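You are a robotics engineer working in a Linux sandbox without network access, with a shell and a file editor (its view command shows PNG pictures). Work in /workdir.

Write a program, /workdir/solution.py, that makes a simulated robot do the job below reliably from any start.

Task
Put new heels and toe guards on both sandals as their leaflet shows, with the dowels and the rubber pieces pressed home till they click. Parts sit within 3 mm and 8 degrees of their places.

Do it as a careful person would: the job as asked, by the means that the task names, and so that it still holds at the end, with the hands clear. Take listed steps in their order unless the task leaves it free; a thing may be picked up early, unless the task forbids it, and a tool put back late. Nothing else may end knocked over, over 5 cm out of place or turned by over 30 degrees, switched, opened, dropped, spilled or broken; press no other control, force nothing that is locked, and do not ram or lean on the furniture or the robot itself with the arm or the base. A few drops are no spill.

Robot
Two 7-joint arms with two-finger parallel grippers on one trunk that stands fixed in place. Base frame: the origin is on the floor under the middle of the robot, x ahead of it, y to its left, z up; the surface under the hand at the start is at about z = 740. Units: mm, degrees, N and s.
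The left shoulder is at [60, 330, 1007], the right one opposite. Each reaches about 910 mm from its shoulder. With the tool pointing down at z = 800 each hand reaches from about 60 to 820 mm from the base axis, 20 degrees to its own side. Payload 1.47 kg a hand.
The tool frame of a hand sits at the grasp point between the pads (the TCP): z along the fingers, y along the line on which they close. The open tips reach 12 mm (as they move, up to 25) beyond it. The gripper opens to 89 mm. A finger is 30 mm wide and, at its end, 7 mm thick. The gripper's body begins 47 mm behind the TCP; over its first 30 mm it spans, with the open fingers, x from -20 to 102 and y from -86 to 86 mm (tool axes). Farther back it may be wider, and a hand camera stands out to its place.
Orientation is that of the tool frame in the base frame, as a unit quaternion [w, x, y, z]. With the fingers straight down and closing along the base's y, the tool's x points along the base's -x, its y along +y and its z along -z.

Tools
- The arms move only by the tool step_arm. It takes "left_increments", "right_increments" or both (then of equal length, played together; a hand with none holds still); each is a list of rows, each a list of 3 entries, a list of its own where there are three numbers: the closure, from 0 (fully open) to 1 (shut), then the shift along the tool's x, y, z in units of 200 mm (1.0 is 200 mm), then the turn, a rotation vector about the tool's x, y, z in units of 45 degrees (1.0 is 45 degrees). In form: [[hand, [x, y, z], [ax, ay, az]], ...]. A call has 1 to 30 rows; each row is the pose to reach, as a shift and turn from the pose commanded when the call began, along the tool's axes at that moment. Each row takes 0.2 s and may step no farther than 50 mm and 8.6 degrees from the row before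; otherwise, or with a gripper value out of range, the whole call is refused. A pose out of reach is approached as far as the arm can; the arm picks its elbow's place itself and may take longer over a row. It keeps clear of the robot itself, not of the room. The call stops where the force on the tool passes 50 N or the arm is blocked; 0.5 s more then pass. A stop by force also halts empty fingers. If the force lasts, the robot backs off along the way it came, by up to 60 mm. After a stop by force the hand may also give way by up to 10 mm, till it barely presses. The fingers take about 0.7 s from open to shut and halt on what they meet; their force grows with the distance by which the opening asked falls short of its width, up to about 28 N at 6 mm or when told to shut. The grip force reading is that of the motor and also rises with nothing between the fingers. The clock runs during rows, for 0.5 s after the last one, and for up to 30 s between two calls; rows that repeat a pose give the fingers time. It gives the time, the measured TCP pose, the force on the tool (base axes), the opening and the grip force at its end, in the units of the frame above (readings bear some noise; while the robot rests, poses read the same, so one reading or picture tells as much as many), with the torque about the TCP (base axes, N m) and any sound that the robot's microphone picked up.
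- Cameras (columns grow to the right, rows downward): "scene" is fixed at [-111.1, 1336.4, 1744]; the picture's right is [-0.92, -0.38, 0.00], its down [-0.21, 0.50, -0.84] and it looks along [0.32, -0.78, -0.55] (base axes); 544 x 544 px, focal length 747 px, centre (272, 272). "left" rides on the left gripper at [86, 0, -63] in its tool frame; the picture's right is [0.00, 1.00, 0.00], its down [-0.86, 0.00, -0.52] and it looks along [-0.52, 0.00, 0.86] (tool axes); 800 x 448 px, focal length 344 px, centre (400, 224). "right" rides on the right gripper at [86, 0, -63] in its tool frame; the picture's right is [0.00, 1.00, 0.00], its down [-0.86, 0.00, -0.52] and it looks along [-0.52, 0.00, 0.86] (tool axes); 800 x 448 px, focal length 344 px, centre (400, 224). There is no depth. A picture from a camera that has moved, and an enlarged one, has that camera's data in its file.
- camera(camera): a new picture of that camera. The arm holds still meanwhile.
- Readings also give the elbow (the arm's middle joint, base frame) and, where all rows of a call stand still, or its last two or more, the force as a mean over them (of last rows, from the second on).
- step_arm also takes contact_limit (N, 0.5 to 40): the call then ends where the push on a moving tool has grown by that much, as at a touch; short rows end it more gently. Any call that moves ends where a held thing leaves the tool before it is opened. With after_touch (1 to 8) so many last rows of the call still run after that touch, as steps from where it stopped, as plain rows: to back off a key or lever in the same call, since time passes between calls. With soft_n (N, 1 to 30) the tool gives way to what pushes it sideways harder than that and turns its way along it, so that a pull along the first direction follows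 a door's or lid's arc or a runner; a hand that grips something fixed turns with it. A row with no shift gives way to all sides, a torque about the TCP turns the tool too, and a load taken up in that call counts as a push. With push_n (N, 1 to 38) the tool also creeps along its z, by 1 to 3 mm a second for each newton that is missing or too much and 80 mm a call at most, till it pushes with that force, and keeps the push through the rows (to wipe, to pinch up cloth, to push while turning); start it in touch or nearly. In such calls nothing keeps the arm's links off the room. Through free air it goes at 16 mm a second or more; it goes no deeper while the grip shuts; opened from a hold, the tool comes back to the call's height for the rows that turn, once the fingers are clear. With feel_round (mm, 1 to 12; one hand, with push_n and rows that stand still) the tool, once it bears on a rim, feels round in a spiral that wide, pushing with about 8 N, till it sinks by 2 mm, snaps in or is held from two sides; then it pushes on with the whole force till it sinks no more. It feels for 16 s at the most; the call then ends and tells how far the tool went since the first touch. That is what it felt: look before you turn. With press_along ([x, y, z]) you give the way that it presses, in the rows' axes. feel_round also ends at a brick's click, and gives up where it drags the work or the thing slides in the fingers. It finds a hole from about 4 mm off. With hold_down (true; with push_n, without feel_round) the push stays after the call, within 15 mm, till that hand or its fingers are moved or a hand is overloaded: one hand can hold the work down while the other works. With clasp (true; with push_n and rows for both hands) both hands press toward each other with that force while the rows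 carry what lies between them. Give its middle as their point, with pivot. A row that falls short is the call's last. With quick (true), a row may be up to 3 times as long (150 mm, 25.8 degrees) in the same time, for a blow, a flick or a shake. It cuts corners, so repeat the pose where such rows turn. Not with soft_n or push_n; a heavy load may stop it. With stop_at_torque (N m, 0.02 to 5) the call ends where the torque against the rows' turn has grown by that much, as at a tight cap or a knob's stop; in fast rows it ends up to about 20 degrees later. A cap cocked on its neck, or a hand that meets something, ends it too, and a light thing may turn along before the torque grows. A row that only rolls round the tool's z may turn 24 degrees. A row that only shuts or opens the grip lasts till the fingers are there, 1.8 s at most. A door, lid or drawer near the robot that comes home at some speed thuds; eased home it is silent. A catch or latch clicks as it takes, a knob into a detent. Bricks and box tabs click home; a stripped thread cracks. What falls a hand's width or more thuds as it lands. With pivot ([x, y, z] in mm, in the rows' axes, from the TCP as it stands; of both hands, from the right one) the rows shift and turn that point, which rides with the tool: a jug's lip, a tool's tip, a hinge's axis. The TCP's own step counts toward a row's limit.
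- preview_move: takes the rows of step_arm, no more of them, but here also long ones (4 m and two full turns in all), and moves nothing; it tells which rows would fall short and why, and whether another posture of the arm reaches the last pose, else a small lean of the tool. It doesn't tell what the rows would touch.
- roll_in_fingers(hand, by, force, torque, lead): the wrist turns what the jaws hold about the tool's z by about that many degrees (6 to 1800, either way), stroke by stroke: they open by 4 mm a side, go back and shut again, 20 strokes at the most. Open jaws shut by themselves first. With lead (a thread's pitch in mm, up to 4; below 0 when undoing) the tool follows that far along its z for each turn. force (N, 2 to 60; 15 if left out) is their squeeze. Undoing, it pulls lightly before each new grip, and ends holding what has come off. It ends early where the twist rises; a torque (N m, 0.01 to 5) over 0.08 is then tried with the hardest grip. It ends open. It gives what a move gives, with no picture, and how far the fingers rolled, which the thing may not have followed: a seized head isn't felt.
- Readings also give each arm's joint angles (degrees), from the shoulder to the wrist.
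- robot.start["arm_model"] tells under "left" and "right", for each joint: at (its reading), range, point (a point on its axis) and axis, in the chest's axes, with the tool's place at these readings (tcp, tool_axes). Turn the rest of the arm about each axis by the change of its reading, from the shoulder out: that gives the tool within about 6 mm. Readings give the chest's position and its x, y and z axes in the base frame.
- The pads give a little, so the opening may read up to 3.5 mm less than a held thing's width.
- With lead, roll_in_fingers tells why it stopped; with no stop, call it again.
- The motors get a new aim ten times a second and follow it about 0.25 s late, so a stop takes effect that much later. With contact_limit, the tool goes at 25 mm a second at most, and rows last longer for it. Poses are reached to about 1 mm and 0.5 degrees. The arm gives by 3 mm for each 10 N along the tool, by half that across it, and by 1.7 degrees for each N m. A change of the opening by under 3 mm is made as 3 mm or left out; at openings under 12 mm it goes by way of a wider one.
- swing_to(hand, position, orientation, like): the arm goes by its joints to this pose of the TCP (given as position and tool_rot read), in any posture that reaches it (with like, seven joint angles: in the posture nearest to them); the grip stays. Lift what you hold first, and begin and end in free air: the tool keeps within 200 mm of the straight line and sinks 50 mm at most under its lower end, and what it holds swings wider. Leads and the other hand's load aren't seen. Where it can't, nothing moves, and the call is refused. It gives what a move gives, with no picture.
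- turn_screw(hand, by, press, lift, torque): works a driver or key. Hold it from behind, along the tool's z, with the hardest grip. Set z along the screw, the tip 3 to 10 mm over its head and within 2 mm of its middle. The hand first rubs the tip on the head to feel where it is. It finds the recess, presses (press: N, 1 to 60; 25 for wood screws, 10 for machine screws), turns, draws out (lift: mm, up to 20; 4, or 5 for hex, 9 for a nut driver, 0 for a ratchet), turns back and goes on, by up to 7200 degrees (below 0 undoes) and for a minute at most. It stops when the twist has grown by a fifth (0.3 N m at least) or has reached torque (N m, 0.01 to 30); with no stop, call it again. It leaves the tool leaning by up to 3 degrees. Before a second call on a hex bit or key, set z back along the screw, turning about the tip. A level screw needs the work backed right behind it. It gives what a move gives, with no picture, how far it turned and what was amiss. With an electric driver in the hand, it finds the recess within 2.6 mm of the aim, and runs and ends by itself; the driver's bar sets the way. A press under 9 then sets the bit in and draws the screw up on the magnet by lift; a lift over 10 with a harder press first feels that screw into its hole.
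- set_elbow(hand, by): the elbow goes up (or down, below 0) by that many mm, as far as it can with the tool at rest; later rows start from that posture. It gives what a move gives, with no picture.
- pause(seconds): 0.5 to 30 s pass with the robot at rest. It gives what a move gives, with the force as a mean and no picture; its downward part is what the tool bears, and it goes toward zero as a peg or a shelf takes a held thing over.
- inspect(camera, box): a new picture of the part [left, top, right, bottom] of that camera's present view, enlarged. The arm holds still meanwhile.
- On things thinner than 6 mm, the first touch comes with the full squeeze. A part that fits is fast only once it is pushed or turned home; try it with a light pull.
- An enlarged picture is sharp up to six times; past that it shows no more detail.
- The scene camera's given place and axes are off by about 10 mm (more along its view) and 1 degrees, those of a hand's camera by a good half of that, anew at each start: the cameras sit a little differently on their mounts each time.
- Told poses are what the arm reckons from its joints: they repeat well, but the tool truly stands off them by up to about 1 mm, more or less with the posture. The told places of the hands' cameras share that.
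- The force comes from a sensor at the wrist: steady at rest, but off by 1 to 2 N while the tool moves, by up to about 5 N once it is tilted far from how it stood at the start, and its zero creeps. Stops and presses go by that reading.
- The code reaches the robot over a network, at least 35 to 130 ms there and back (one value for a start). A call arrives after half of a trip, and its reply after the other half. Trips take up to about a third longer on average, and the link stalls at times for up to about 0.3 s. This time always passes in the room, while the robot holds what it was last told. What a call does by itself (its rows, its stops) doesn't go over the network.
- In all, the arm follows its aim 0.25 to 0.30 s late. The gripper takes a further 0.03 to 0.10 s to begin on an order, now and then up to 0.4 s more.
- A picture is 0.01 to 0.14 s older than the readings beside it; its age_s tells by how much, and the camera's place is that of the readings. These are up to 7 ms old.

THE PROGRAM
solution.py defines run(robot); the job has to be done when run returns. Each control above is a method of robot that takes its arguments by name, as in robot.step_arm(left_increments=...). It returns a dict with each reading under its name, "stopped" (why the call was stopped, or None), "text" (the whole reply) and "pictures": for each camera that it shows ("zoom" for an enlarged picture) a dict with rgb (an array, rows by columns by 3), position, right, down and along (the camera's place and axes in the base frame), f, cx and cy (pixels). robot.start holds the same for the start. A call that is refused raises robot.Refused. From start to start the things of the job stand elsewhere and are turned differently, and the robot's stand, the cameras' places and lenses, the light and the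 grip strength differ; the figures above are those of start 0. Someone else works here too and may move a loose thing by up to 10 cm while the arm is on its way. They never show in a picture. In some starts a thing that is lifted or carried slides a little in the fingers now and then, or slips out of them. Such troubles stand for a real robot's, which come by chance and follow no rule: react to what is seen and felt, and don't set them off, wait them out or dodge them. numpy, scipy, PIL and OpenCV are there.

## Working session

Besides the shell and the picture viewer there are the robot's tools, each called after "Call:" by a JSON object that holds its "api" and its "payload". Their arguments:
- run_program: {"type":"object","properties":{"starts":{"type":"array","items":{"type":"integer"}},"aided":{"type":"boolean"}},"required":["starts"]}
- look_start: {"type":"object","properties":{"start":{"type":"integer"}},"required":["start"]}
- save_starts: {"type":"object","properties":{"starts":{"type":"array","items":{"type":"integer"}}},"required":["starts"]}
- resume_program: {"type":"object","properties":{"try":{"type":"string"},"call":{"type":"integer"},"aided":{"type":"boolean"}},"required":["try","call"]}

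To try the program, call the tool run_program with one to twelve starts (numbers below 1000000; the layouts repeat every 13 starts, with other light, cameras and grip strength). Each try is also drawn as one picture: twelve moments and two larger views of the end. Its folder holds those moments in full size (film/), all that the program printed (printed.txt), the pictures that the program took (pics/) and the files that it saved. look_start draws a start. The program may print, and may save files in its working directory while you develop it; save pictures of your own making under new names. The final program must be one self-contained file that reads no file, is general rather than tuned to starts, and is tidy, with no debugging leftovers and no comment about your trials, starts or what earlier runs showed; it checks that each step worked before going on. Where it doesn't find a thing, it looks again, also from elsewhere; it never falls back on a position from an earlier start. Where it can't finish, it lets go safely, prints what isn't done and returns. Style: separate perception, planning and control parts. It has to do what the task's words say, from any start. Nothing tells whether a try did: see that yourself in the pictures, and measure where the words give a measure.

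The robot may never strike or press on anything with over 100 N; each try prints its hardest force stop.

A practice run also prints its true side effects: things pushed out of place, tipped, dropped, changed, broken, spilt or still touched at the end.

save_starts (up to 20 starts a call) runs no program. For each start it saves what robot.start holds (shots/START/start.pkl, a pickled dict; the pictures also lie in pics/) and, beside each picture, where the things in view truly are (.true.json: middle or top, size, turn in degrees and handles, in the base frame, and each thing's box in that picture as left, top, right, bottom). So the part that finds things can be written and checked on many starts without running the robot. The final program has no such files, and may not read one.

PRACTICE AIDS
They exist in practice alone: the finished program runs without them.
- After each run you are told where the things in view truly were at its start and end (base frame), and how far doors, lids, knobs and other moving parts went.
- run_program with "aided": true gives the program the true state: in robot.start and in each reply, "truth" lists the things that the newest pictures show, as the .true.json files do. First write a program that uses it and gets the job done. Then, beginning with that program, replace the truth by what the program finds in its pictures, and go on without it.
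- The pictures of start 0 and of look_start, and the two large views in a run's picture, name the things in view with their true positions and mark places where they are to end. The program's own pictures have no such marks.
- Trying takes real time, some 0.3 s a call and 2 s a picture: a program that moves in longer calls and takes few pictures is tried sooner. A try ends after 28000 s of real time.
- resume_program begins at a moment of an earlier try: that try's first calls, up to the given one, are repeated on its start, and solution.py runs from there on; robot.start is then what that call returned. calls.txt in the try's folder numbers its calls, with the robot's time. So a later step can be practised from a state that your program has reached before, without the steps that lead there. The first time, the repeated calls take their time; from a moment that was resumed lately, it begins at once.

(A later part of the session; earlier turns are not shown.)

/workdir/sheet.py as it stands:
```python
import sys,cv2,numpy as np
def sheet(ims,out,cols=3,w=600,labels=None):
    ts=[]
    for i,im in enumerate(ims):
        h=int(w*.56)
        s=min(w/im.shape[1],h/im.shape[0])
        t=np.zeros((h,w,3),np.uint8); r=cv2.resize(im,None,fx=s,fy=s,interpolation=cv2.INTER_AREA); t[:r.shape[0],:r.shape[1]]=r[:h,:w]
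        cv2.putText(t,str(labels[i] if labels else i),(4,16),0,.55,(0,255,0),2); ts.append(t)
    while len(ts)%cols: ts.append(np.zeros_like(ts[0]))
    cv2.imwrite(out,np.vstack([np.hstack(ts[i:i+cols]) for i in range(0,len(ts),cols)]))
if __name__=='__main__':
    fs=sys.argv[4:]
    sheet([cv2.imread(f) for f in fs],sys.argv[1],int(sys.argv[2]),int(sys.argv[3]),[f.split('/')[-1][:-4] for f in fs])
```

View /tmp/o.png

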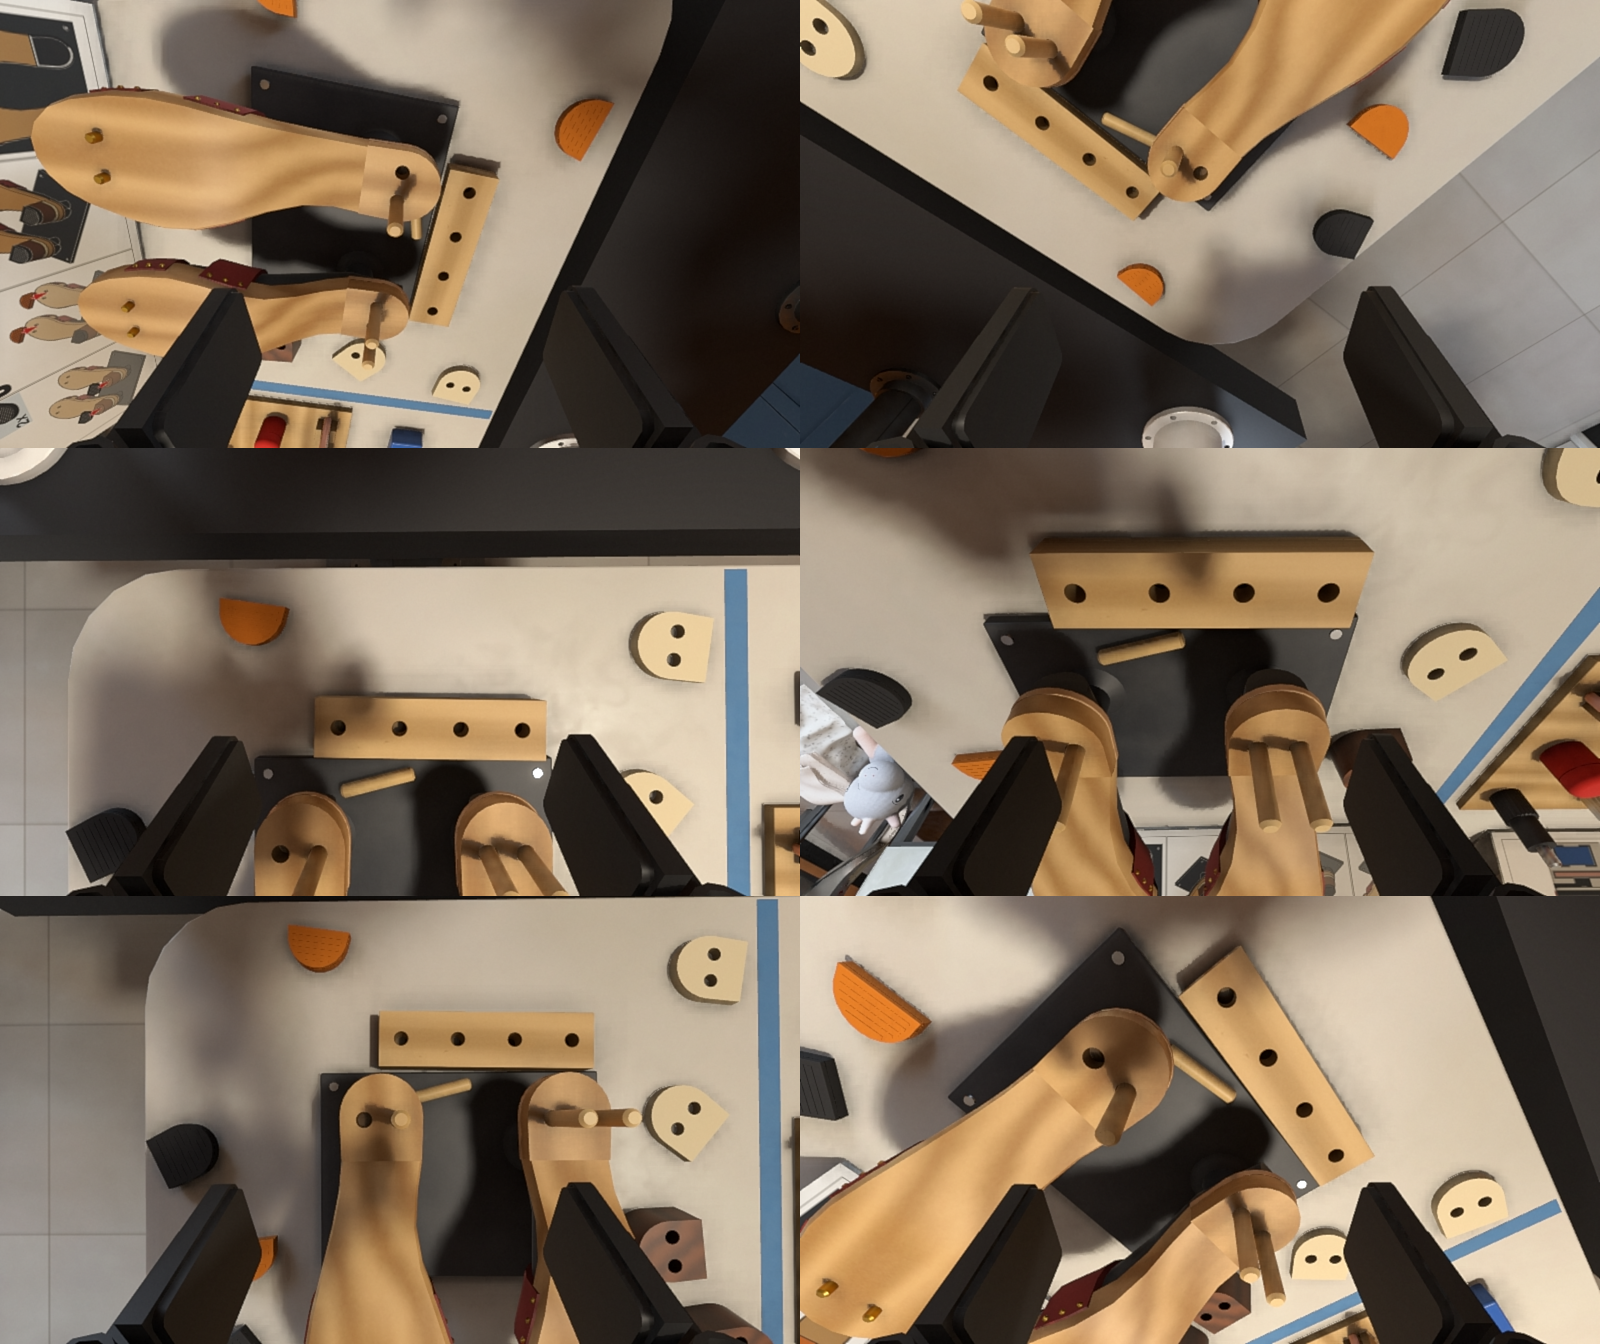

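```bash
cd /workdir; cat src/c_planning.py
```

```text
# =============================================================================
# Planning
# =============================================================================

TRAVEL_HEIGHT = 200.0
CARRYING_HEIGHT = 150.0
SWING_HEIGHT = 280.0
MEETING = (400.0, 0.0, 255.0)  # where, and how high over the table, one hand gives a part to the other
STANDBY_Y = 230.0
PARTING = 60.0
STEEPEST = 37.0  # how far a hand may lean when it takes or leaves a part
ROUGH = 6.0  # a plan that costs more is only good for laying a part elsewhere

Grasp = namedtuple("Grasp", "held width cost")
Plan = namedtuple("Plan", "arm held width opening target cost")
Handover = namedtuple("Handover", "giving taking plan")


def tool_pose(position, yaw, pitch=0.0):
    """Fingers down; at yaw 0 the camera is on the robot's side. Pitch leans the hand toward its camera."""
    return shift(*position) @ turn(z=yaw) @ DOWN @ turn(y=-pitch)


def looking_down(position, yaw):
    """The tool's pose with its camera at the position, looking straight down."""
    return tool_pose(position, yaw, -CAMERA_TILT) @ shift(*-place_of(MOUNT))


def yaw_and_lean(tool):
    """The tool's orientation as a turn about the vertical and then a lean, which turns along with it."""
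    lean = swing([0, 0, -1], tool[:3, 2])
    yaw = yaw_of(inverse(turn(*lean)) @ tool @ DOWN)
    return yaw, carry(turn(z=-yaw), lean)


def heading(tool):
    return yaw_and_lean(tool)[0]


def lean_of(tool):
    return 180.0 - tilt_of(tool)


def poses_agree(a, b, distance, angle):
    difference = inverse(a) @ b
    return np.linalg.norm(place_of(difference)) < distance and np.linalg.norm(rotation_vector(difference)) < angle


def raised_to(pose, z):
    return placed_at(pose, (*pose[:2, 3], max(z, pose[2, 3])))


class Reach:
    """Which poses of the tool an arm can take, from the lengths of its links."""

    def __init__(self, model, chest):
        points, tool_z = np.array(model["point"], float), np.array(model["tool_axes"], float)[2]
        hand = model["tcp"] - points[4]
        self.shoulder = points[0] + chest
        self.length = np.linalg.norm(points[3] - points[1]) + np.linalg.norm(points[4] - points[3])
        self.hand_length = np.dot(hand, tool_z)
        self.wrist_offset = np.linalg.norm(np.cross(hand, tool_z))

    def bearing(self, tool):
        return azimuth(place_of(tool) - self.shoulder)

    def roll(self, tool):
        """How far the wrist is rolled, from 0 to 360; it cannot pass through 0."""
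        return (heading(tool) - self.bearing(tool)) % 360.0

    def turning(self, start, goal):
        return abs(self.roll(goal) - self.roll(start))

    def span(self, tool):
        """The distance from the shoulder to the wrist."""
        x, y, z = carry(inverse(tool), self.shoulder)
        return np.hypot(np.hypot(x, y) - self.wrist_offset, z + self.hand_length)

    def slack(self, tool):
        """By how many mm the arm could still stretch."""
        return self.length - self.span(tool)

    def drawn_in(self, tool, by):
        """The pose so much nearer to the shoulder, at the same height."""
        return shift(*-by * turn(z=self.bearing(tool))[:3, 0]) @ tool

    def crossing(self, tool):
        """A cost for reaching far over to the other arm's side."""
        return 0.02 * max(-np.sign(self.shoulder[1]) * tool[1, 3] - 100.0, 0.0)

    def strain(self, *tools):
        """A cost for poses near the arm's limits; infinite beyond them."""
        slack = min(self.slack(tool) for tool in tools)
        roll = min(180.0 - abs(self.roll(tool) - 180.0) for tool in tools)
        span = min(self.span(tool) for tool in tools)
        if slack < 6.0 or roll < 18.0 or span < 175.0:
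            return np.inf
        return 0.08 * max(30.0 - slack, 0.0) + 0.05 * max(35.0 - roll, 0.0) + 0.02 * max(215.0 - span, 0.0)


class Bench:
    """What is known of the things on the table."""

    def __init__(self, stand):
        self.stand = stand
        self.leaflet = None
        self.tape = None
        self.loose = []
        self.fitted = []
        self.snags = []  # poses of the tool at which taking a part has failed

    @property
    def table_z(self):
        return self.stand[2, 3] - SEAT_HEIGHT

    @property
    def travel_z(self):
        return self.table_z + TRAVEL_HEIGHT

    def site(self, kind, y):
        return self.stand @ shift(kind.site[0], y, kind.site[1])

    def spare(self, kind):
        return [part for part in self.loose if part.kind is kind]

    def unfitted(self, kind):
        """How many things of this kind there must be that are not yet on the sandals."""
        return kind.number - sum(part.kind is kind for part in self.fitted)

    def misses(self, kind):
        return len(self.spare(kind)) < self.unfitted(kind)

    def is_ready(self, part):
        """Tells whether the part stands or lies the way it is to be put on."""
        return tilt_of(part.pose) < 2.0 and (part.kind is DOWEL or abs(part.pose[2, 3] - self.table_z) < 2.5)

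    def settled(self, kind, pose):
        """The part at the pose as it truly rests: level if it nearly is, and in touch with what is under it."""
        if kind is DOWEL:
            pose = turned_over(kind, pose) if tilt_of(pose) > 90.0 else pose
            pose = shift(*place_of(pose)) @ turn(z=azimuth(pose[:3, 2])) @ turn(y=tilt_of(pose))
        if not 3.0 < tilt_of(pose) < 177.0:
            pose = leaned(pose, carry(pose, kind.shape.middle), pose[:3, 2] * (0, 0, 1))
        points = carry(pose, skin(kind.shape.corners, 4.0))
        rests = [Solid(carry(self.stand, PLATE))] + [part.solid for part in self.loose]
        rises = np.hstack([self.table_z - points[:, 2]] + [solid.top_at(points) - points[:, 2] for solid in rests])
        rise = rises[rises < 4.5].max(initial=-np.inf)
        return Part(kind, shift(z=rise) @ pose if rise > -4.5 else pose)

    def forget(self, *kinds):
        """Strikes the loose things of these kinds off the list."""
        self.loose = [part for part in self.loose if all(part.kind is not kind for kind in kinds)]

    def fixed_solids(self):
        bodies = [carry(self.stand, body) for body in STAND_SOLIDS]
        bodies += [] if self.leaflet is None else [carry(self.leaflet, LEAFLET_SOLID)]
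        return [Solid(body) for body in bodies] + [part.solid for part in self.fitted]

    def solids(self, but=None):
        return self.fixed_solids() + [part.solid for part in self.loose if part is not but]

    def table_points(self, spacing):
        points = grid(np.arange(-200, 321, spacing), np.arange(-280, 401, spacing), -SEAT_HEIGHT)
        return carry(self.stand, points.reshape(-1, 3))

    def tiles(self):
        """Where the middle of a fallen part may be, give or take 20 mm: on the table or on top of a thing."""
        points = self.table_points(40.0)
        tops = np.max([solid.top_at(points) for solid in self.solids()], axis=0)
        high = (tops > self.table_z + 30.0) & (tops < self.table_z + 130.0)
        return np.vstack([points, np.c_[points[high, :2], tops[high]]]) + (0.0, 0.0, 14.0)

    def clearance(self, tool, opening, solids):
        """How near the hand comes to anything; it comes straight down, so nothing is nearer on its way."""
        points = carry(tool, hand_points(round(opening)))
        return -1.0 if points[:, 2].min() < self.table_z else min(solid.distance(points) for solid in solids)

    def is_beyond_tape(self, point):
        return self.tape is not None and carry(inverse(self.stand), point)[1] > self.tape

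    def trespass(self, tool, opening):
        """A cost for reaching low over the tape, where someone else's things stand."""
        if self.tape is None:
            return 0.0
        _, y, z = carry(inverse(self.stand) @ tool, hand_points(round(opening))).T
        depth = np.minimum(y - self.tape - 20.0, 15.0 - z).max()
        return np.inf if depth > 40.0 else 0.12 * max(depth, 0.0)


def finger_pose(point, yaw, pitch, width):
    """The tool's pose with the fingers' lower edge over the point and their lowest corner at its height."""
    aside = min(abs(pitch), 20.0) / 2
    rise = (FINGER_HALF_WIDTH - aside) * np.sin(np.radians(abs(pitch)))
    return shift(z=rise) @ tool_pose(point, yaw, pitch) @ shift(-aside * np.sign(pitch), 0, -finger_reach(width))


def pinches(kind):
    """Where two fingers hold a flat part without turning it: (the middle between them, yaw, width, cost)."""
    outline = kind.shape.corners[:, :2]
    size = np.ptp(outline, axis=0)
    for yaw in (90, 270):
        yield (kind.shape.middle[0], 0.0), yaw, size[0], 0.0
    for yaw in () if kind is GUARD else (0, 180):
        yield (3.0, 0.0), yaw, size[1], 1.5
    for yaw in range(0, 360, 5):
        closing = turn(z=yaw)[:2, 1]
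        first, second = outline[(outline @ closing).argmin()], outline[(outline @ closing).argmax()]
        skew = angle_between(np.r_[second - first, 0], np.r_[closing, 0])
        if skew < 13.0 and (kind is GUARD or 20 < yaw % 90 < 70) and abs(closing[1]) > 0.3:
            yield (first + second) / 2, yaw, np.dot(second - first, closing), ROUGH + 0.15 * skew


def grasps_of(kind):
    """The ways to take a part from its upper side, the best first; each has the part's pose in the tool's axes."""
    grasps = []
    if kind is DOWEL:
        for yaw, aside in product(range(0, 360, 15), (-4.0, 4.0)):
            tool = finger_pose((0, 0, kind.grip), yaw, 0.0, 10.0) @ shift(-aside)
            grasps.append(Grasp(inverse(tool), 10.0, 0.5 * (aside > 0)))
    else:
        stances = [(pitch, 0.0) for pitch in range(-35, 36, 5)] + [(0, -7.0), (0, 7.0)]
        for (middle, yaw, width, cost), (pitch, aside) in product(pinches(kind), stances):
            tool = finger_pose((*middle, kind.grip), yaw, pitch, width) @ shift(aside)
            grasps.append(Grasp(inverse(tool), width, cost + 0.1 * abs(pitch) + 0.15 * abs(aside)))
    return sorted(grasps, key=lambda grasp: grasp.cost)


def clamps(kind):
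    """Every way for two fingers to hold a part: (a pose between them with its y from one to the other, width, cost)."""
    if kind is DOWEL:
        return [(shift(z=DOWEL_LENGTH / 2 + along) @ turn(z=yaw), 10.0, 0.1 * (15 - abs(along)))
                for along, yaw in product((-15, 15, -8, 8, 0), range(0, 360, 15))]
    by_rim = [(shift(*middle, kind.height / 2) @ turn(z=yaw), width, min(cost, 3.0))
              for middle, yaw, width, cost in pinches(kind)]
    return by_rim + [(shift(*kind.shape.middle) @ turn(x=side), kind.height, 0.0) for side in (90, -90)]


def grasps_from_above(part):
    """The ways to take a part however it lies, the best first."""
    surface = carry(part.pose, skin(part.kind.shape.corners, 2.0))
    floor = surface[:, 2].min() + (0.7 if part.kind is DOWEL else 1.5)
    grasps = []
    for clamp, width, cost in clamps(part.kind):
        closing, middle = (part.pose @ clamp)[:3, 1], place_of(part.pose @ clamp)
        slant = 90.0 - angle_between(closing, (0, 0, 1))
        if abs(slant) >= STEEPEST:
            continue
        upright = shift(*middle) @ turn(z=azimuth(closing) - 90.0) @ turn(x=slant) @ DOWN
        across = (surface - middle) @ closing
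        contacts = [surface[side * across > (side * across).max() - 0.04 * width] for side in (1, -1)]
        tips = np.vstack([box(*bounds) for play in (0, 9) for bounds in finger_boxes(width + play)])
        for pitch, aside in product(range(-35, 36, 7), (0.0, -7.0, 7.0, -14.0, 14.0)):
            tool = upright @ turn(y=-pitch) @ shift(aside, 0, -finger_reach(width))
            touched = [carry(inverse(tool), points) for points in contacts]
            nearest = max(points[np.abs(points[:, 0]) < 13.0, 2].min(initial=np.inf) for points in touched)
            bite = finger_reach(width) - nearest
            deepest = min(7.0, (carry(tool, tips)[:, 2].min() - floor) / -tool[2, 2])
            for depth in np.arange(deepest, np.clip(4.3 - bite, deepest - 20.0, deepest), -2.0):
                awkward = 0.1 * abs(pitch) + 0.08 * abs(slant) + 0.15 * abs(aside)
                shallow = 0.4 * max(6.5 - bite - depth, 0.0) + 0.15 * (7.0 - depth)
                grasps.append(Grasp(inverse(tool @ shift(z=depth)) @ part.pose, width, cost + awkward + shallow))
    return sorted(grasps, key=lambda grasp: grasp.cost)


def way_in(tool):
    """The direction, as near to upward as can be, from which the fingers come without brushing the part."""
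    up = np.array([0.0, 0.0, 1.0]) - tool[2, 1] * tool[:3, 1]
    return up / np.linalg.norm(up)


def crowding(clearance):
    return np.inf if clearance < 2.5 else 0.3 * max(9.0 - clearance, 0.0)


def pick_options(bench, arms, part, grasp, solids):
    """A plan, still without a target, for each arm that can take the part with this grasp."""
    tool = part.pose @ inverse(grasp.held)
    strains = [arm.reach.strain(tool, raised_to(tool, bench.travel_z))
               + 0.02 * max(arm.sign * (bench.stand[1, 3] - part.middle[1]) - 90.0, 0.0) for arm in arms]
    if min(strains) == np.inf or bench.clearance(tool, grasp.width, solids) < 0.6:
        return []
    options = [(np.inf, None)]
    for play in (16, 9):
        opening = min(grasp.width + play, FULL_OPENING)
        if bench.clearance(tool, opening, solids) >= 0.6:
            room = min(bench.clearance(shift(*height * way_in(tool)) @ tool, opening, solids) for height in (3.0, 30.0))
            options.append((crowding(room) + bench.trespass(tool, opening) + 0.2 * (16 - play), opening))
    cost, opening = min(options, key=lambda option: option[0])
    cost += 3.0 * sum(poses_agree(tool, snag, 12.0, 25.0) for snag in bench.snags)
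    return [Plan(arm, grasp.held, grasp.width, opening, None, grasp.cost + cost + strain)
            for arm, strain in zip(arms, strains) if cost + strain < np.inf]


def placing_cost(bench, plan, target, solids):
    tool = target @ inverse(plan.held)
    strain = plan.arm.reach.strain(tool, raised_to(tool, bench.travel_z))
    if strain == np.inf or bench.clearance(shift(z=6.0) @ tool, plan.width + 8, solids) < 2.5:
        return np.inf
    return strain


def plan_placing(bench, plan, kind, site, solids):
    """The plan with the pose at the site as its target; a dowel may be turned about its axis for it."""
    targets = [site]
    if kind is DOWEL:
        facing = heading(site @ inverse(plan.held)) - yaw_of(site)
        targets = [site @ turn(z=yaw - facing) for yaw in (90, 270)]
    costs = [plan.cost + placing_cost(bench, plan, target, solids) for target in targets]
    return plan._replace(target=targets[int(np.argmin(costs))], cost=min(costs))


def plan_transfer(bench, arms, part, site, limit=ROUGH):
    """The best plan to bring the part to the site in one grasp; None if there is none that costs under the limit."""
    solids = bench.solids(but=part)
    best = None
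    for grasp in grasps_of(part.kind):
        for plan in pick_options(bench, arms, part, grasp, solids) if grasp.cost < limit else ():
            plan = plan_placing(bench, plan, part.kind, site, solids) if plan.cost < limit else plan
            if plan.cost < limit:
                best, limit = plan, plan.cost - 0.01
    return best


def upright_hold(kind, held):
    """The part's pose in the tool's axes if the hand can set it down right side up like that; else None."""
    for pose in same_poses(kind, held):
        if lean_of(inverse(pose)) < STEEPEST:
            return pose
    return None


def plan_rescue(bench, arms, part):
    """The best plan to pick up a part that lies badly, so that it can be set right; None if there is none."""
    solids = bench.solids(but=part)
    best, limit = None, np.inf
    for grasp in grasps_from_above(part):
        detour = 3.0 * (upright_hold(part.kind, grasp.held) is None)
        for plan in pick_options(bench, arms, part, grasp, solids) if grasp.cost + detour < limit else ():
            if plan.cost + detour < limit and (not detour or plan_handover(arms, plan, part.kind)):
                best, limit = plan, plan.cost + detour - 0.3
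    return best


def plan_laying(bench, arms, plan, kind, site):
    """The pose on a free spot beside the stand in which to leave the part that the plan holds.

    It goes right side up, and where it can be taken well, if that can be done; or else as it hangs.
    """
    def effort(spot):
        return gap(spot, plan.arm.aim) + 0.3 * abs(plan.arm.reach.roll(spot @ lie @ inverse(plan.held)) - 180.0)

    def is_handy(spot):
        return held is None or plan_transfer(bench, arms, Part(kind, spot), site, ROUGH - 1.0) is not None

    solids = bench.solids()
    held = upright_hold(kind, plan.held)
    lie = placed_at(DOWN @ plan.held, (0, 0, 0)) if held is None else inverse(held) @ plan.held
    lie = shift(z=-carry(lie, kind.shape.corners)[:, 2].min()) @ lie
    surface = carry(lie, skin(kind.shape.corners, 8.0))
    spots = [bench.stand @ shift(x, side * y, -SEAT_HEIGHT) @ turn(z=yaw)
             for x in range(-130, 171, 25) for y in (185, 205, 165) for side in (1, -1) for yaw in (0, 180, 90, 270)]
    for choosy, spot in product((True, False), sorted(spots, key=effort)):
        if (min(solid.distance(carry(spot, surface)) for solid in solids) > (15.0 if choosy else 6.0)
                and placing_cost(bench, plan, spot @ lie, solids) < 1.0 and (not choosy or is_handy(spot))):
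            return spot @ lie
    raise Trouble("there is no free spot for the %s" % kind.name)


def standby_pose(arm, tool):
    """Where a hand waits, fingers down, before and after it leans over to meet the other."""
    return tool_pose((tool[0, 3], STANDBY_Y * arm.sign, tool[2, 3] + 20.0), heading(tool))


def meeting_cost(arm, tool):
    standby = standby_pose(arm, tool)
    roll = abs(arm.reach.roll(standby) - 180.0 - 65.0 * arm.sign * (lean_of(tool) / 90.0) ** 2)
    if lean_of(tool) > 100.0 or roll > 150.0 or arm.reach.slack(tool) < 20.0 or arm.reach.span(tool) < 220.0:
        return np.inf
    return arm.reach.strain(standby) + 0.03 * lean_of(tool) + 0.02 * max(roll - 80.0, 0.0)


def swept_hand(width, opening):
    """Points on the hand as it holds something, and as it comes or goes with its fingers open."""
    on_its_way = [hand_points(round(opening)) - (0, 0, back) for back in (0, 12, 30, PARTING)]
    return np.vstack([hand_points(round(width))] + on_its_way)


def plan_handover(arms, plan, kind):
    """How the other hand takes over, by its upper side, the part that the plan holds; None if it cannot."""
    giver, taker = sorted(arms, key=lambda arm: arm is not plan.arm)
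    giving_hand = KDTree(swept_hand(plan.width, plan.width + 14))
    meeting = shift(*MEETING) @ shift(z=TABLE_Z)
    best, limit = None, np.inf
    for grasp, held in product(grasps_of(kind), same_poses(kind, plan.held)):
        taking, opening = held @ inverse(grasp.held), min(grasp.width + 18, FULL_OPENING)
        if grasp.cost + 1.5 > limit or tilt_of(taking) < 60.0:
            continue
        room = giving_hand.query(carry(taking, swept_hand(grasp.width, opening)), distance_upper_bound=12.0)[0].min()
        if room <= 5.0:
            continue
        facing = turn(*swing(taking[:3, 2] - (0, 0, 1), (0, giver.sign, 0))) @ shift(*-carry(held, kind.shape.middle))
        for angle in range(0, 360, 15):
            giving = meeting @ turn(y=angle) @ facing
            strain = meeting_cost(giver, giving) + meeting_cost(taker, giving @ taking)
            cost = grasp.cost + crowding(room - 2.0) + 0.3 * strain
            if cost < limit:
                best = Handover(giving, giving @ taking, Plan(taker, grasp.held, grasp.width, opening, None, cost))
                limit = cost
    return best


def hidden_share(points, eye, solids):
    return np.any([solid.hides(eye, points) for solid in solids], axis=0).mean()


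def look_pose(bench, plan, part):
    """A pose over the grasp that is well clear of everything and from which the part shows."""
    solids = bench.solids(but=part)
    tool = part.pose @ inverse(plan.held)
    rim = carry(part.pose, part.kind.shape.corners)
    rim = rim[rim[:, 2] > part.middle[2]]
    for back, height in product((0, 40, 80), range(70, 180, 15)):
        pose = shift(z=height) @ tool @ shift(-back)
        eye = place_of(pose @ plan.arm.mount)
        if (hidden_share(rim, eye, solids) < 0.2
                and plan.arm.reach.strain(pose) < np.inf
                and min(bench.clearance(placed_at(tool, place), plan.opening, solids)
                        for place in (place_of(pose), (*tool[:2, 3], pose[2, 3]))) > 12.0):
            return pose
    return raised_to(tool, bench.travel_z)


def plan_press(bench, arms, point, opening):
    """The arm and pose with which the finger tips best press down on the point; parted tips stand side by side."""
    solids = bench.solids()
    yaws = (90, 270) if opening else (0, 90, 180, 270)
    options = []
    for arm, yaw, pitch in product(arms, yaws, (0, 10, -10, 20, -20, 30, -30)):
        tool = tool_pose(point, yaw, pitch) @ shift(-FINGER_HALF_WIDTH * np.sign(pitch), 0, -finger_reach(opening))
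        turning = arm.reach.turning(arm.aim, tool)
        cost = arm.reach.strain(tool, raised_to(tool, bench.travel_z)) + 0.1 * abs(pitch) + 0.002 * turning
        options.append((cost + 0.5 * arms.index(arm), arm, tool))
    for cost, arm, tool in sorted(options, key=lambda option: option[0]):
        if cost < np.inf and bench.clearance(shift(z=6.0) @ tool, opening, solids) > 2.5:
            return arm, tool
    raise Trouble("no hand can press there")


def plan_view(bench, arms, point):
    """The arm and pose with which a camera best looks straight down from the point; None if none can."""
    solids = bench.solids()
    options = []
    for arm, yaw in product(arms, (0, 90, 180, 270)):
        tool = looking_down(point, yaw)
        turning = arm.reach.turning(arm.aim, tool)
        cost = arm.reach.strain(tool) + arm.reach.crossing(tool) + 0.002 * turning + 0.5 * arms.index(arm)
        if cost < np.inf and bench.clearance(tool, FULL_OPENING, solids) >= 20.0:
            options.append((cost, arm, tool))
    return min(options, key=lambda option: option[0])[1:] if options else None


def plan_close_looks(bench, arms, point, offset_yaw):
    """An arm and two poses from which it sees what lies at the point, closely and from two sides; None if none does."""
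    solids = bench.solids()
    rim = point + at_height(circle(18.0, count=12), 8.0)
    pairs = []
    for arm in arms:
        options = []
        for yaw, aside in product(np.arange(0, 360, 30) + offset_yaw, (0.0, 50.0)):
            tool = tool_pose(point, yaw, -5.0) @ shift(-aside)
            tool = raised_to(shift(z=120.0) @ tool, bench.table_z + 165.0)
            eye = place_of(tool @ arm.mount)
            cost = arm.reach.strain(tool) + arm.reach.crossing(tool) + 0.01 * aside
            if cost < np.inf and bench.clearance(tool, FULL_OPENING, solids) > 12.0:
                options.append((cost + 8.0 * hidden_share(rim, eye, solids), eye, tool))
        for (cost, eye, tool), (other_cost, other_eye, other) in product(options, repeat=2):
            narrow = max(35.0 - angle_between(eye - point, other_eye - point), 0.0)
            turning = arm.reach.turning(arm.aim, tool) + arm.reach.turning(tool, other)
            pairs.append((cost + other_cost + 0.3 * narrow + 0.002 * turning + arms.index(arm), arm, (tool, other)))
    return min(pairs, key=lambda pair: pair[0])[1:] if pairs else None


def plan_rack_look(bench, arms, rack):
    """The arm and pose from which the dowels in their block show side by side."""
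    solids = bench.solids()
    options = []
    for arm, side, askew in product(arms, (90, -90), (0, 20, -20)):
        yaw = yaw_of(rack.pose) + side + askew
        tool = tool_pose(rack.middle + (0, 0, 130), yaw, 10.0)
        cost = arm.reach.strain(tool) + 0.01 * abs(wrap(yaw)) + 0.02 * abs(askew) + 0.5 * arms.index(arm)
        if cost < np.inf and bench.clearance(tool, FULL_OPENING, solids) > 10.0:
            options.append((cost, arm, tool))
    if not options:
        raise Trouble("no camera gets to the dowels' block")
    return min(options, key=lambda option: option[0])[1:]
```

```bash
cd /workdir; sed -n 1,294p src/a_geometry.py
```

```text
"""Fits new heels and toe guards to the two sandals on the cobbler's stand.

The leaflet's order is kept: dowels, heel lifts, heel blocks, heel tips, toe guards.
Units are mm, degrees, N and s; a pose is a 4 x 4 matrix.
"""
from collections import namedtuple
from copy import copy
from functools import lru_cache, partial
from itertools import product

import cv2
import numpy as np
from scipy import fft, linalg, ndimage, sparse
from scipy.optimize import least_squares
from scipy.spatial import ConvexHull, KDTree
from scipy.spatial.transform import Rotation


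class Trouble(Exception):
    """A step did not work out; it may be tried again."""


class Slipped(Trouble):
    """The thing in the hand has left it."""

    def __init__(self, place):
        super().__init__("it left the fingers")
        self.place = place


class OutOfReach(Trouble):
    """The arm cannot follow."""


class NotToBeHad(Trouble):
    """A part is nowhere to be seen, or lies where no hand can take it."""


SETBACKS = (Trouble, ValueError)  # the latter comes of a fit or a plan that has too little to go by


# =============================================================================
# Geometry
# =============================================================================

DOWN = np.diag([-1.0, 1.0, -1.0, 1.0])


def shift(x=0.0, y=0.0, z=0.0):
    pose = np.eye(4)
    pose[:3, 3] = x, y, z
    return pose


def turn(x=0.0, y=0.0, z=0.0):
    """The pose that turns by a rotation vector."""
    pose = np.eye(4)
    pose[:3, :3] = Rotation.from_rotvec([x, y, z], degrees=True).as_matrix()
    return pose


def offset(six):
    return shift(*six[:3]) @ turn(*six[3:])


def inverse(pose):
    return np.linalg.inv(pose)


def place_of(pose):
    return pose[:3, 3].copy()


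def placed_at(pose, position):
    moved = pose.copy()
    moved[:3, 3] = position
    return moved


def rotation_vector(pose):
    return Rotation.from_matrix(pose[:3, :3]).as_rotvec(degrees=True)


def azimuth(direction):
    return np.degrees(np.arctan2(direction[1], direction[0]))


def yaw_of(pose):
    return azimuth(pose[:3, 0])


def angle_between(a, b):
    return np.degrees(np.arctan2(np.linalg.norm(np.cross(a, b)), np.dot(a, b)))


def swing(a, b):
    """The rotation vector that takes direction a to direction b by the shortest way."""
    axis = np.cross(a, b)
    return axis / max(np.linalg.norm(axis), 1e-9) * angle_between(a, b)


def tilt_of(pose):
    return angle_between(pose[:3, 2], (0, 0, 1))


def leaned(pose, pivot, direction):
    """The pose turned about the pivot so that its z points in the direction."""
    return shift(*pivot) @ turn(*swing(pose[:3, 2], direction)) @ shift(*-pivot) @ pose


def wrap(angle):
    return (angle + 180.0) % 360.0 - 180.0


def carry(pose, points):
    return np.asarray(points, float) @ pose[:3, :3].T + pose[:3, 3]


def gap(a, b):
    """The level distance between two poses."""
    return float(np.linalg.norm(a[:2, 3] - b[:2, 3]))


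def circle(radius, x=0.0, y=0.0, count=24):
    angles = np.arange(count) * 2 * np.pi / count
    return np.c_[x + radius * np.cos(angles), y + radius * np.sin(angles)]


def rectangle(x0, x1, y0, y1):
    return np.array([(x0, y0), (x1, y0), (x1, y1), (x0, y1)], float)


def at_height(outline, z):
    return np.c_[outline, np.full(len(outline), float(z))]


def grid(xs, ys, z):
    """Level points, as an array [y, x, 3]."""
    return np.dstack([*np.meshgrid(xs, ys), np.full((len(ys), len(xs)), z)])


def box(x0, x1, y0, y1, z0, z1):
    outline = rectangle(x0, x1, y0, y1)
    return np.vstack([at_height(outline, z0), at_height(outline, z1)])


def along_line(corners, spacing, closed=True):
    """Evenly spread points on a polygon, and its direction at each."""
    path = np.vstack([corners, corners[:1]]) if closed else np.asarray(corners, float)
    sides = np.diff(path, axis=0)
    lengths = np.linalg.norm(sides, axis=1)
    ends = np.cumsum(lengths)
    count = max(int(round(ends[-1] / spacing)), 2)
    way = (np.arange(count) + 0.5) * ends[-1] / count
    side = np.searchsorted(ends, way)
    directions = sides[side] / lengths[side, None]
    return path[side + 1] - directions * (ends[side] - way)[:, None], directions


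def prism(outline, bottom, top):
    return np.vstack([at_height(outline, bottom), np.c_[outline, np.broadcast_to(top, len(outline))]])


def skin(corners, spacing):
    """Points spread over the surface of a convex body."""
    points = []
    for a, b, c in corners[ConvexHull(corners).simplices]:
        n = int(max(np.linalg.norm(b - a), np.linalg.norm(c - a), np.linalg.norm(c - b)) / spacing) + 1
        points += [a + (i * (b - a) + j * (c - a)) / n for i in range(n + 1) for j in range(n + 1 - i)]
    points = np.array(points)
    return points[np.unique(np.floor(points / (0.6 * spacing)), axis=0, return_index=True)[1]]


class Solid:
    """A convex body that the hand has to keep clear of and that the camera cannot see through."""

    def __init__(self, corners):
        planes = np.unique(ConvexHull(corners).equations.round(5), axis=0)
        self.normals, self.offsets = planes[:, :3], planes[:, 3]
        self.low, self.high = corners.min(0), corners.max(0)

    def distance(self, points, horizon=20.0):
        """How near the nearest of the points comes; below 0 if it is inside."""
        near = points[np.all((points > self.low - horizon) & (points < self.high + horizon), axis=1)]
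        return float((near @ self.normals.T + self.offsets).max(1).min(initial=horizon))

    def top_at(self, points):
        """The height of its upper side over or under each point; minus infinity beside it."""
        slants = np.where(np.abs(self.normals[:, 2]) < 1e-6, 1e-6, self.normals[:, 2])
        heights = -(points[:, :2] @ self.normals[:, :2].T + self.offsets) / slants
        top, bottom = heights[:, slants > 0].min(1), heights[:, slants < 0].max(1)
        return np.where(top >= bottom, top, -np.inf)

    def hides(self, eye, points):
        rates = (points - eye) @ self.normals.T
        cuts = -(self.normals @ eye + self.offsets) / np.where(rates == 0, 1e-9, rates)
        return np.where(rates < 0, cuts, 0).max(-1) < np.where(rates >= 0, cuts, 0.99).min(-1).clip(max=0.99)


# =============================================================================
# The hand, in the tool's axes
# =============================================================================

FULL_OPENING = 88.8
FINGER_HALF_WIDTH = 15.0
CAMERA_TILT = 31.1
# The camera as it should sit: the picture's right, its down, the line of sight, the place.
MOUNT = np.array([[0.0, -0.8562, -0.5167, 86.0],
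                  [1.0, 0.0, 0.0, 0.0],
                  [0.0, -0.5167, 0.8562, -63.0],
                  [0.0, 0.0, 0.0, 1.0]])


def finger_reach(opening):
    """How far the finger tips stand beyond the TCP: they swing forward as they close."""
    return -30.0 + np.sqrt(55.0 ** 2 - (opening / 2 - 8.9) ** 2)


def finger_boxes(opening):
    """The fingers as boxes (x0, x1, y0, y1, z0, z1)."""
    inner, tip = opening / 2, finger_reach(opening)
    boxes = [(-15, 15, inner, inner + 7, tip - 42, tip), (-12, 12, inner + 5, inner + 14, tip - 55, tip - 8)]
    return boxes + [(x0, x1, -y1, -y0, z0, z1) for x0, x1, y0, y1, z0, z1 in boxes]


@lru_cache(maxsize=None)
def hand_points(opening):
    """Points on the surface of the whole hand."""
    inner, tip = opening / 2, finger_reach(opening)
    link = np.vstack([box(-10, 10, inner + 5, inner + 22, tip - 50, tip - 38),
                      box(-8, 8, 20, min(inner + 52, 87), -75, -56)])
    body = np.vstack([box(-22, 22, -53, 53, -60, -47), box(-37, 37, -53, 53, -150, -140)])
    bodies = [link, link * (1, -1, 1), body, box(-58, -33, -16, 16, -125, -85), box(72, 113, -24, 24, -104, -64),
              box(30, 80, -10, 10, -135, -100), box(-52, 52, -52, 52, -300, -150)]
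    return np.vstack([skin(box(*bounds), 4.0) for bounds in finger_boxes(opening)]
                     + [skin(corners, 9.0) for corners in bodies])


# =============================================================================
# The things of the job
#
# A part's origin lies in its underside, between its two holes; once it is in
# place its x points to the sandal's toe. The stand's origin lies between the
# two heel seats, with the same axes.
# =============================================================================

class Shape:
    """Convex solids, and lines drawn on their faces, as a camera sees them."""

    def __init__(self, solids=(), lines=(), spacing=2.0):
        self.solids = [np.asarray(solid, float) for solid in solids]
        self.spacing = spacing
        self.lines = [(*along_line(corners, spacing * closeness, closed), np.array(normal, float))
                      for corners, normal, closed, closeness in lines]
        self.corners = np.vstack(self.solids or [points for points, _, _ in self.lines])
        self.middle = (self.corners.min(0) + self.corners.max(0)) / 2

    def edges(self, eye):
        """Points on the edges that show from the eye (in the shape's axes), and their directions."""
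        seen = [(points, directions) for points, directions, normal in self.lines
                if np.dot(normal, eye - points[0]) > 0.15 * np.linalg.norm(eye - points[0])]
        for solid in self.solids:
            sight = turn(*swing([0, 0, 1], solid.mean(0) - eye))[:3, :3]
            rays = (solid - eye) @ sight
            rim = cv2.convexHull(np.float32(1000 * rays[:, :2] / rays[:, 2:]), returnPoints=False)
            seen.append(along_line(solid[rim[:, 0]], self.spacing))
        return np.vstack([p for p, _ in seen]), np.vstack([d for _, d in seen])


def face_line(outline, z, facing=1, closed=True, closeness=1.0):
    return at_height(outline, z), (0, 0, facing), closed, closeness


def hole_lines(radius, half_spacing, z, facing=1):
    return [face_line(circle(radius, 0, side * half_spacing), z, facing, closeness=0.75) for side in (-1, 1)]


def heel_outline(scale):
    angles = np.radians(np.linspace(90, 270, 15))
    back = np.c_[-1.7 + 27.3 * np.cos(angles), 26.1 * np.sin(angles)]
    return scale * np.vstack([[(26.1, -25.0), (26.1, 25.0)], back])


def guard_outline(scale):
    half = np.array([(-10.6, 26.0), (2.0, 24.3), (8.0, 22.0), (13.4, 18.2), (17.9, 12.9), (20.9, 6.6)])
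    return scale * np.vstack([half, [(22.0, 0.0)], half[::-1] * (1, -1)])


def slab(under, top, height, hole_radius, hole_y, through):
    lines = [face_line(under, 0, -1), face_line(top, height)] + hole_lines(hole_radius, hole_y, 0, -1)
    return Shape([np.vstack([at_height(under, 0), at_height(top, height)])],
                 lines + (hole_lines(hole_radius, hole_y, height) if through else []))
```

```bash
cd /workdir; cat off.py; cat t34.py; cat devtail.py; ls ex; cat ex/forced2.py
```

```text
"""offline helpers"""
import pickle,glob,cv2,sys,numpy as np
sys.path.insert(0,'/workdir')
import prog as P
from sheet import sheet
np.set_printoptions(precision=2,suppress=True,linewidth=200)
class Run:
    def __init__(s,d):
        s.d=d=glob.glob(f'/workdir/runs/{d}')[0]; s.log=pickle.load(open(d+'/log.pkl','rb'))
        fs=[f for f in glob.glob(d+'/pics/*.png') if not f.split('/')[-1].startswith('000')]
        fs.sort(key=lambda f:int(f.split('/')[-1].split('_')[0]))
        s.fs=fs[len(fs)-s.log['pictures']:]; s.n=len(s.log['views'])
    def file(s,i):
        p=s.log['views'][i]['picture']
        return s.fs[p['k']-1] if p['k'] else f"{s.d}/pics/000_{p['name']}.png"
    def view(s,i,mount=None):
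        v=s.log['views'][i]; p=dict(v['picture'],rgb=cv2.imread(s.file(i))[...,::-1])
        w=P.View(p,v['tcp'],v['opening'],v['mount'] if mount is None else mount); w.truth=v['truth']; w.call=p['n']; w.caller=v['caller']
        return w
    def overlay(s,i,last=4,minsup=0):
        im=cv2.imread(s.file(i)); fits=[f for f in s.log['fits'] if f['view']==i and f['support']>=minsup][-last:]
        for f in fits:
            c=(0,255,0) if f['support']>.5 else (0,0,255)
            dots(im,f['px'],c)
            if len(f['px']): cv2.putText(im,'%.2f'%f['support'],tuple(int(x) for x in f['px'].min(0)),0,.5,c,1)
        return im
def dots(im,px,c=(0,255,0)):
    for u,v in px:
        if abs(u)<5000 and abs(v)<5000: cv2.circle(im,(int(round(u*8)),int(round(v*8))),7,c,-1,cv2.LINE_AA,3)
def draw(im,view,shape,pose,c=(0,255,0)):
    w=P.carry(pose,shape.edges(P.carry(P.inverse(pose),view.eye))[0]); dots(im,view.project(w[view.shows(w)]),c)
def bgr(view): return np.ascontiguousarray(np.uint8(view.rgb[...,::-1]))
def six(p): return np.r_[P.place_of(p),P.rotation_vector(p)]
from off import *
from prog import *
import types
P.note=lambda *a:None
def thaw(run,n=None):
    st=pickle.load(open('/workdir/shots/%d/start.pkl'%(int(run.split('start')[1])%13),'rb'))
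    r=Run(run); g=dict(vars(P)); src=open('devtail.py').read()
    exec(src[src.index('def _thaw'):src.index('def checkpoint')],g)
    cps=r.log['checkpoints']; 
    return r,{k:g['_thaw'](cps[k],types.SimpleNamespace(start=st),dict(st),{}) for k in cps if n is None or k==n}
if __name__=='__main__':
    r,js=thaw(sys.argv[1])
    for k,j in js.items():
        b=j.bench
        bad=[p for p in b.loose if p.kind is not RACK and not b.is_ready(p)]
        if bad: print(k,[(p.kind.name,six(inverse(b.stand)@p.pose).round().tolist()) for p in bad])
def show(b,arms,part):
    import time
    t=time.time(); plan=plan_rescue(b,arms,part)
    if plan:
        tool=part.pose@inverse(plan.held); print(plan.arm.side,yaw_and_lean(tool),plan.width,plan.opening,plan.cost,six(plan.held),upright_hold(part.kind,plan.held) is not None,end=' ')
    else: print(None,end=' ')
    print('%.0fs'%(time.time()-t))
# ---- development only: records what happens
import pickle as _pickle, time as _time, traceback as _tb, sys as _sys
_LOG = {"calls": [], "views": [], "fits": []}
_TXT = open("trace.txt", "w")
def note(*a):
    print(*[np.round(x, 2).tolist() if isinstance(x, (np.ndarray, float, np.floating)) else x for x in a], file=_TXT); _TXT.flush()
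def _six(p): return np.r_[place_of(p), rotation_vector(p)]
class _Rec:
    def __init__(s, robot):
        s._r = robot; s.start = robot.start; s.Refused = robot.Refused; s.n = 0; s.k = 0; s.truth = robot.start.get("truth")
        for k, p in robot.start.get("pictures", {}).items(): p["n"] = 0; p["name"] = k; p["k"] = 0
        _LOG["rec"] = s
    def __getattr__(s, name):
        def call(**k):
            r = getattr(s._r, name)(**k); s.n += 1
            for kk, p in r.get("pictures", {}).items(): s.k += 1; p["n"] = s.n; p["name"] = kk; p["k"] = s.k
            if r.get("truth") is not None: s.truth = r["truth"]
            _LOG["calls"].append((s.n, name, k, {a: b for a, b in r.items() if a != "pictures"}))
            if name == "step_arm":
                h = "left" if "left_increments" in k else "right"
                ex = [l[:110] for l in r["text"].split("\n") if not l.startswith(("left", "right", "chest", "clock", "truth"))]
                note("   #%d" % s.n, h[0], len(k[h + "_increments"]), r["clock"], r[h + "_position"], "F", r[h + "_wrist_force"], "w", r[h + "_grip_width"], "j7", r[h + "_joint angles"][6], ex or "")
            else: note("   #%d" % s.n, name, k)
            return r
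        return call
_view_init = View.__init__
def _vi(self, picture, tcp, opening, mount, *a):
    _view_init(self, picture, tcp, opening, mount, *a)
    self.n = len(_LOG["views"])
    _LOG["views"].append(dict(picture={k: v for k, v in picture.items() if k != "rgb"}, tcp=tcp, opening=opening, mount=mount,
                              truth=_LOG["rec"].truth, caller=[f.name for f in _tb.extract_stack()[-6:-1]]))
View.__init__ = _vi
_fit_shape = fit_shape
def fit_shape(view, shape, pose, freedom, *a, **k):
    f = _fit_shape(view, shape, pose, freedom, *a, **k)
    view = view[-1] if isinstance(view, list) else view
    pts = shape.edges(carry(inverse(f.pose), view.eye))[0]
    w = carry(f.pose, pts)
    _LOG["fits"].append(dict(view=view.n, start=pose, pose=f.pose, support=f.support, freedom=freedom, px=np.float32(view.project(w[view.shows(w)])),
                             caller=_sys._getframe(1).f_code.co_name))
    return f
_run = run
def run(robot):
    t = _time.time()
    try:
        (globals().get("experiment") or _run)(_Rec(robot))
    except Exception:
        _tb.print_exc(file=_TXT); _TXT.flush(); print("EXC", repr(_sys.exc_info()[1]), [f.name for f in _tb.extract_tb(_sys.exc_info()[2])][2:])
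    finally:
        _LOG["pictures"] = _LOG["rec"].k; n = _LOG.pop("rec").n
        _pickle.dump(_LOG, open("log.pkl", "wb"))
        print("calls", n, "real", round(_time.time() - t))
def _freeze(o):
    if isinstance(o, Kind): return ("__kind", o.name)
    if isinstance(o, _Rec): return ("__robot",)
    if isinstance(o, (Arm, Bench, Part, Reach, Job, Crew, Scout)): return ("__obj", id(o), type(o).__name__, {k: _freeze(v) for k, v in o.__dict__.items() if k != "readings"})
    if isinstance(o, list): return [_freeze(x) for x in o]
    if type(o) is tuple: return ("__tuple", [_freeze(x) for x in o])
    if isinstance(o, dict): return {k: _freeze(v) for k, v in o.items()}
    return o
def _thaw(o, robot, readings, seen):
    if isinstance(o, tuple) and o and isinstance(o[0], str):
        if o[0] == "__kind": return {k.name: k for k in (DOWEL, RACK) + FLAT_KINDS}[o[1]]
        if o[0] == "__robot": return robot
        if o[0] == "__tuple": return tuple(_thaw(x, robot, readings, seen) for x in o[1])
        if o[0] == "__obj":
            if o[1] not in seen:
                x = seen[o[1]] = object.__new__(globals()[o[2]])
                x.__dict__.update({k: _thaw(v, robot, readings, seen) for k, v in o[3].items()})
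                if o[2] == "Arm": x.readings = readings
            return seen[o[1]]
    if isinstance(o, list): return [_thaw(x, robot, readings, seen) for x in o]
    if isinstance(o, dict): return {k: _thaw(v, robot, readings, seen) for k, v in o.items()}
    return o
def checkpoint(job):
    n = _LOG["rec"].n
    _LOG.setdefault("checkpoints", {})[n] = _freeze(job); note("CHECKPOINT", n)
def restore(robot, folder, n):
    robot.n = n
    return _thaw(_pickle.load(open("/workdir/runs/%s/log.pkl" % folder, "rb"))["checkpoints"][n], robot, dict(robot.start), {})
drop.py
e1.py
feel.py
forced.py
forced2.py
hand.py
# the whole job, with drops made on purpose to exercise the recovery
_line_up = Job.line_up
_DROPS = {}
def _dropping(self, arm, spin, y):
    kind = arm.load.kind; rng = _DROPS["rng"]
    key = (kind.name, y)
    if key not in _DROPS:
        _DROPS[key] = 1
        if rng.uniform() < (0.2 if kind is DOWEL else 0.7):
            tool = self.bench.site(kind, y) @ spin @ inverse(arm.load.pose)
            back = turn(z=heading(tool))[:3, 0] * (15.0 if kind is DOWEL else 45.0)
            z = tool[2, 3] + 5 + (76 if kind is DOWEL else kind.entry + 25)
            top = raised_to(arm.aim, z); end = raised_to(shift(*back) @ tool, z)
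            path = arm._path(arm.aim, top, 40.0) + [top] + arm._path(top, end, 40.0) + [end] * 12
            k = int(rng.integers(1, 11))
            rows = [[arm.closure if i < k else 1 - min(arm.opening + 20, 88) / 88.8, (place_of(inverse(arm.aim) @ p) / 200).tolist(),
                     (rotation_vector(inverse(arm.aim) @ p) / 45).tolist()] for i, p in enumerate(path[:k + 3])]
            arm.ask_opening(arm.opening + 20)
            arm._order(arm.robot.step_arm, **{arm.side + "_increments": rows}); arm.aim = path[k + 2]
            note("DROP", kind.name, k, _six(arm.pose)[:3])
            raise Slipped(place_of(arm.pose))
    return _line_up(self, arm, spin, y)
Job.line_up = _dropping
_examine = Scout.examine
def _ex(self, kind, point):
    r = _examine(self, kind, point)
    note("  TRUE", [(t["centre"], t["tilt"]) for t in self.robot.truth or [] if t["name"] == kind.name and np.linalg.norm(np.array(t["centre"]) - point) < 40])
    return r
Scout.examine = _ex
def experiment(robot):
    _DROPS["rng"] = np.random.default_rng(int(robot.start["left_position"][0] * 10 + robot.start["right_position"][1]) + 7)
    _run(robot)
```

```bash
cd /workdir; cat > t35.py <<'E'
import re,ast,glob,numpy as np
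ST={0:(380,-10),3:(380,-10),5:(380,-10),8:(380,-10),9:(380,-10),12:(380,-10),1:(480,-10),2:(480,-10),4:(380,40),11:(380,40),6:(380,-110),7:(430,40),10:(530,-60)}
rows=[]
for d in sorted(glob.glob('runs/0[12][0-9]_start*')):
    try: L=open(d+'/trace.txt').read().splitlines()
    except Exception: continue
    st=np.array(ST[int(d.split('start')[1])%13]+(740,))
    pend=None; kind=None; last=None; forced=False
    for l in L:
        m=re.match(r'\s+#\d+ [lr] \d+ \S+ (\[.*?\])',l)
        if m: last=np.array(ast.literal_eval(m.group(1)))
        m=re.match(r'PLAN (\D+?) (left|right) (\[.*?\])',l)
        if m:
            kind=m.group(1)
            if pend: rows.append(pend+[(np.array(ast.literal_eval(m.group(3)))-st).round(),kind]); pend=None
        if l.startswith('DROP'): forced=True
        if l.startswith('TROUBLE Slipped'):
            if pend: rows.append(pend+[None,None])
            pend=[d[5:],kind,forced,(last-st).round()]; forced=False
    if pend: rows.append(pend+[None,None])
from collections import Counter
print(Counter((r[1],r[2]) for r in rows))
for r in sorted(rows,key=lambda r:r[1]):
    if not r[2]: print(r[0],r[1],r[3].astype(int).tolist(),None if r[4] is None else r[4].astype(int).tolist())
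E
python3 t35.py; grep -h "left the fingers" runs/026*/printed.txt runs/028*/printed.txt | sed 's/ on the.*//' | sort | uniq -c
```

```text
Counter({('heel lift', True): 14, ('heel tip', True): 13, ('toe guard', True): 12, ('heel block', True): 11, ('dowel', True): 10, ('heel lift', False): 6, ('heel block', False): 3, ('dowel', False): 2, ('toe guard', False): 1, ('heel tip', False): 1})
023_start10 dowel [-2, 80, 205] [-105, -22, 33]
027_start205 dowel [-1, -58, 206] [-38, -11, 36]
022_start10 heel block [24, 180, 173] [16, 169, 15]
023_start21 heel block [68, 204, 183] [66, 201, 15]
027_start205 heel block [24, 179, 66] [25, 180, 15]
022_start7 heel lift [-75, 50, 172] [-96, 61, 26]
023_start16 heel lift [-1, -59, 138] [183, 212, 16]
025_start2 heel lift [-76, 135, 259] [-101, 227, 4]
025_start8 heel lift [-48, 93, 173] [-98, 138, 4]
027_start202 heel lift [0, -52, 169] [-45, 98, 13]
027_start202 heel lift [-51, 134, 173] [20, 178, 4]
027_start205 heel tip [54, -129, 175] [90, 107, 30]
023_start16 toe guard [12, -206, 51] [11, -206, 5]
      1 dowel
      4 heel block
     14 heel lift
      5 heel tip
      1 toe guard
```

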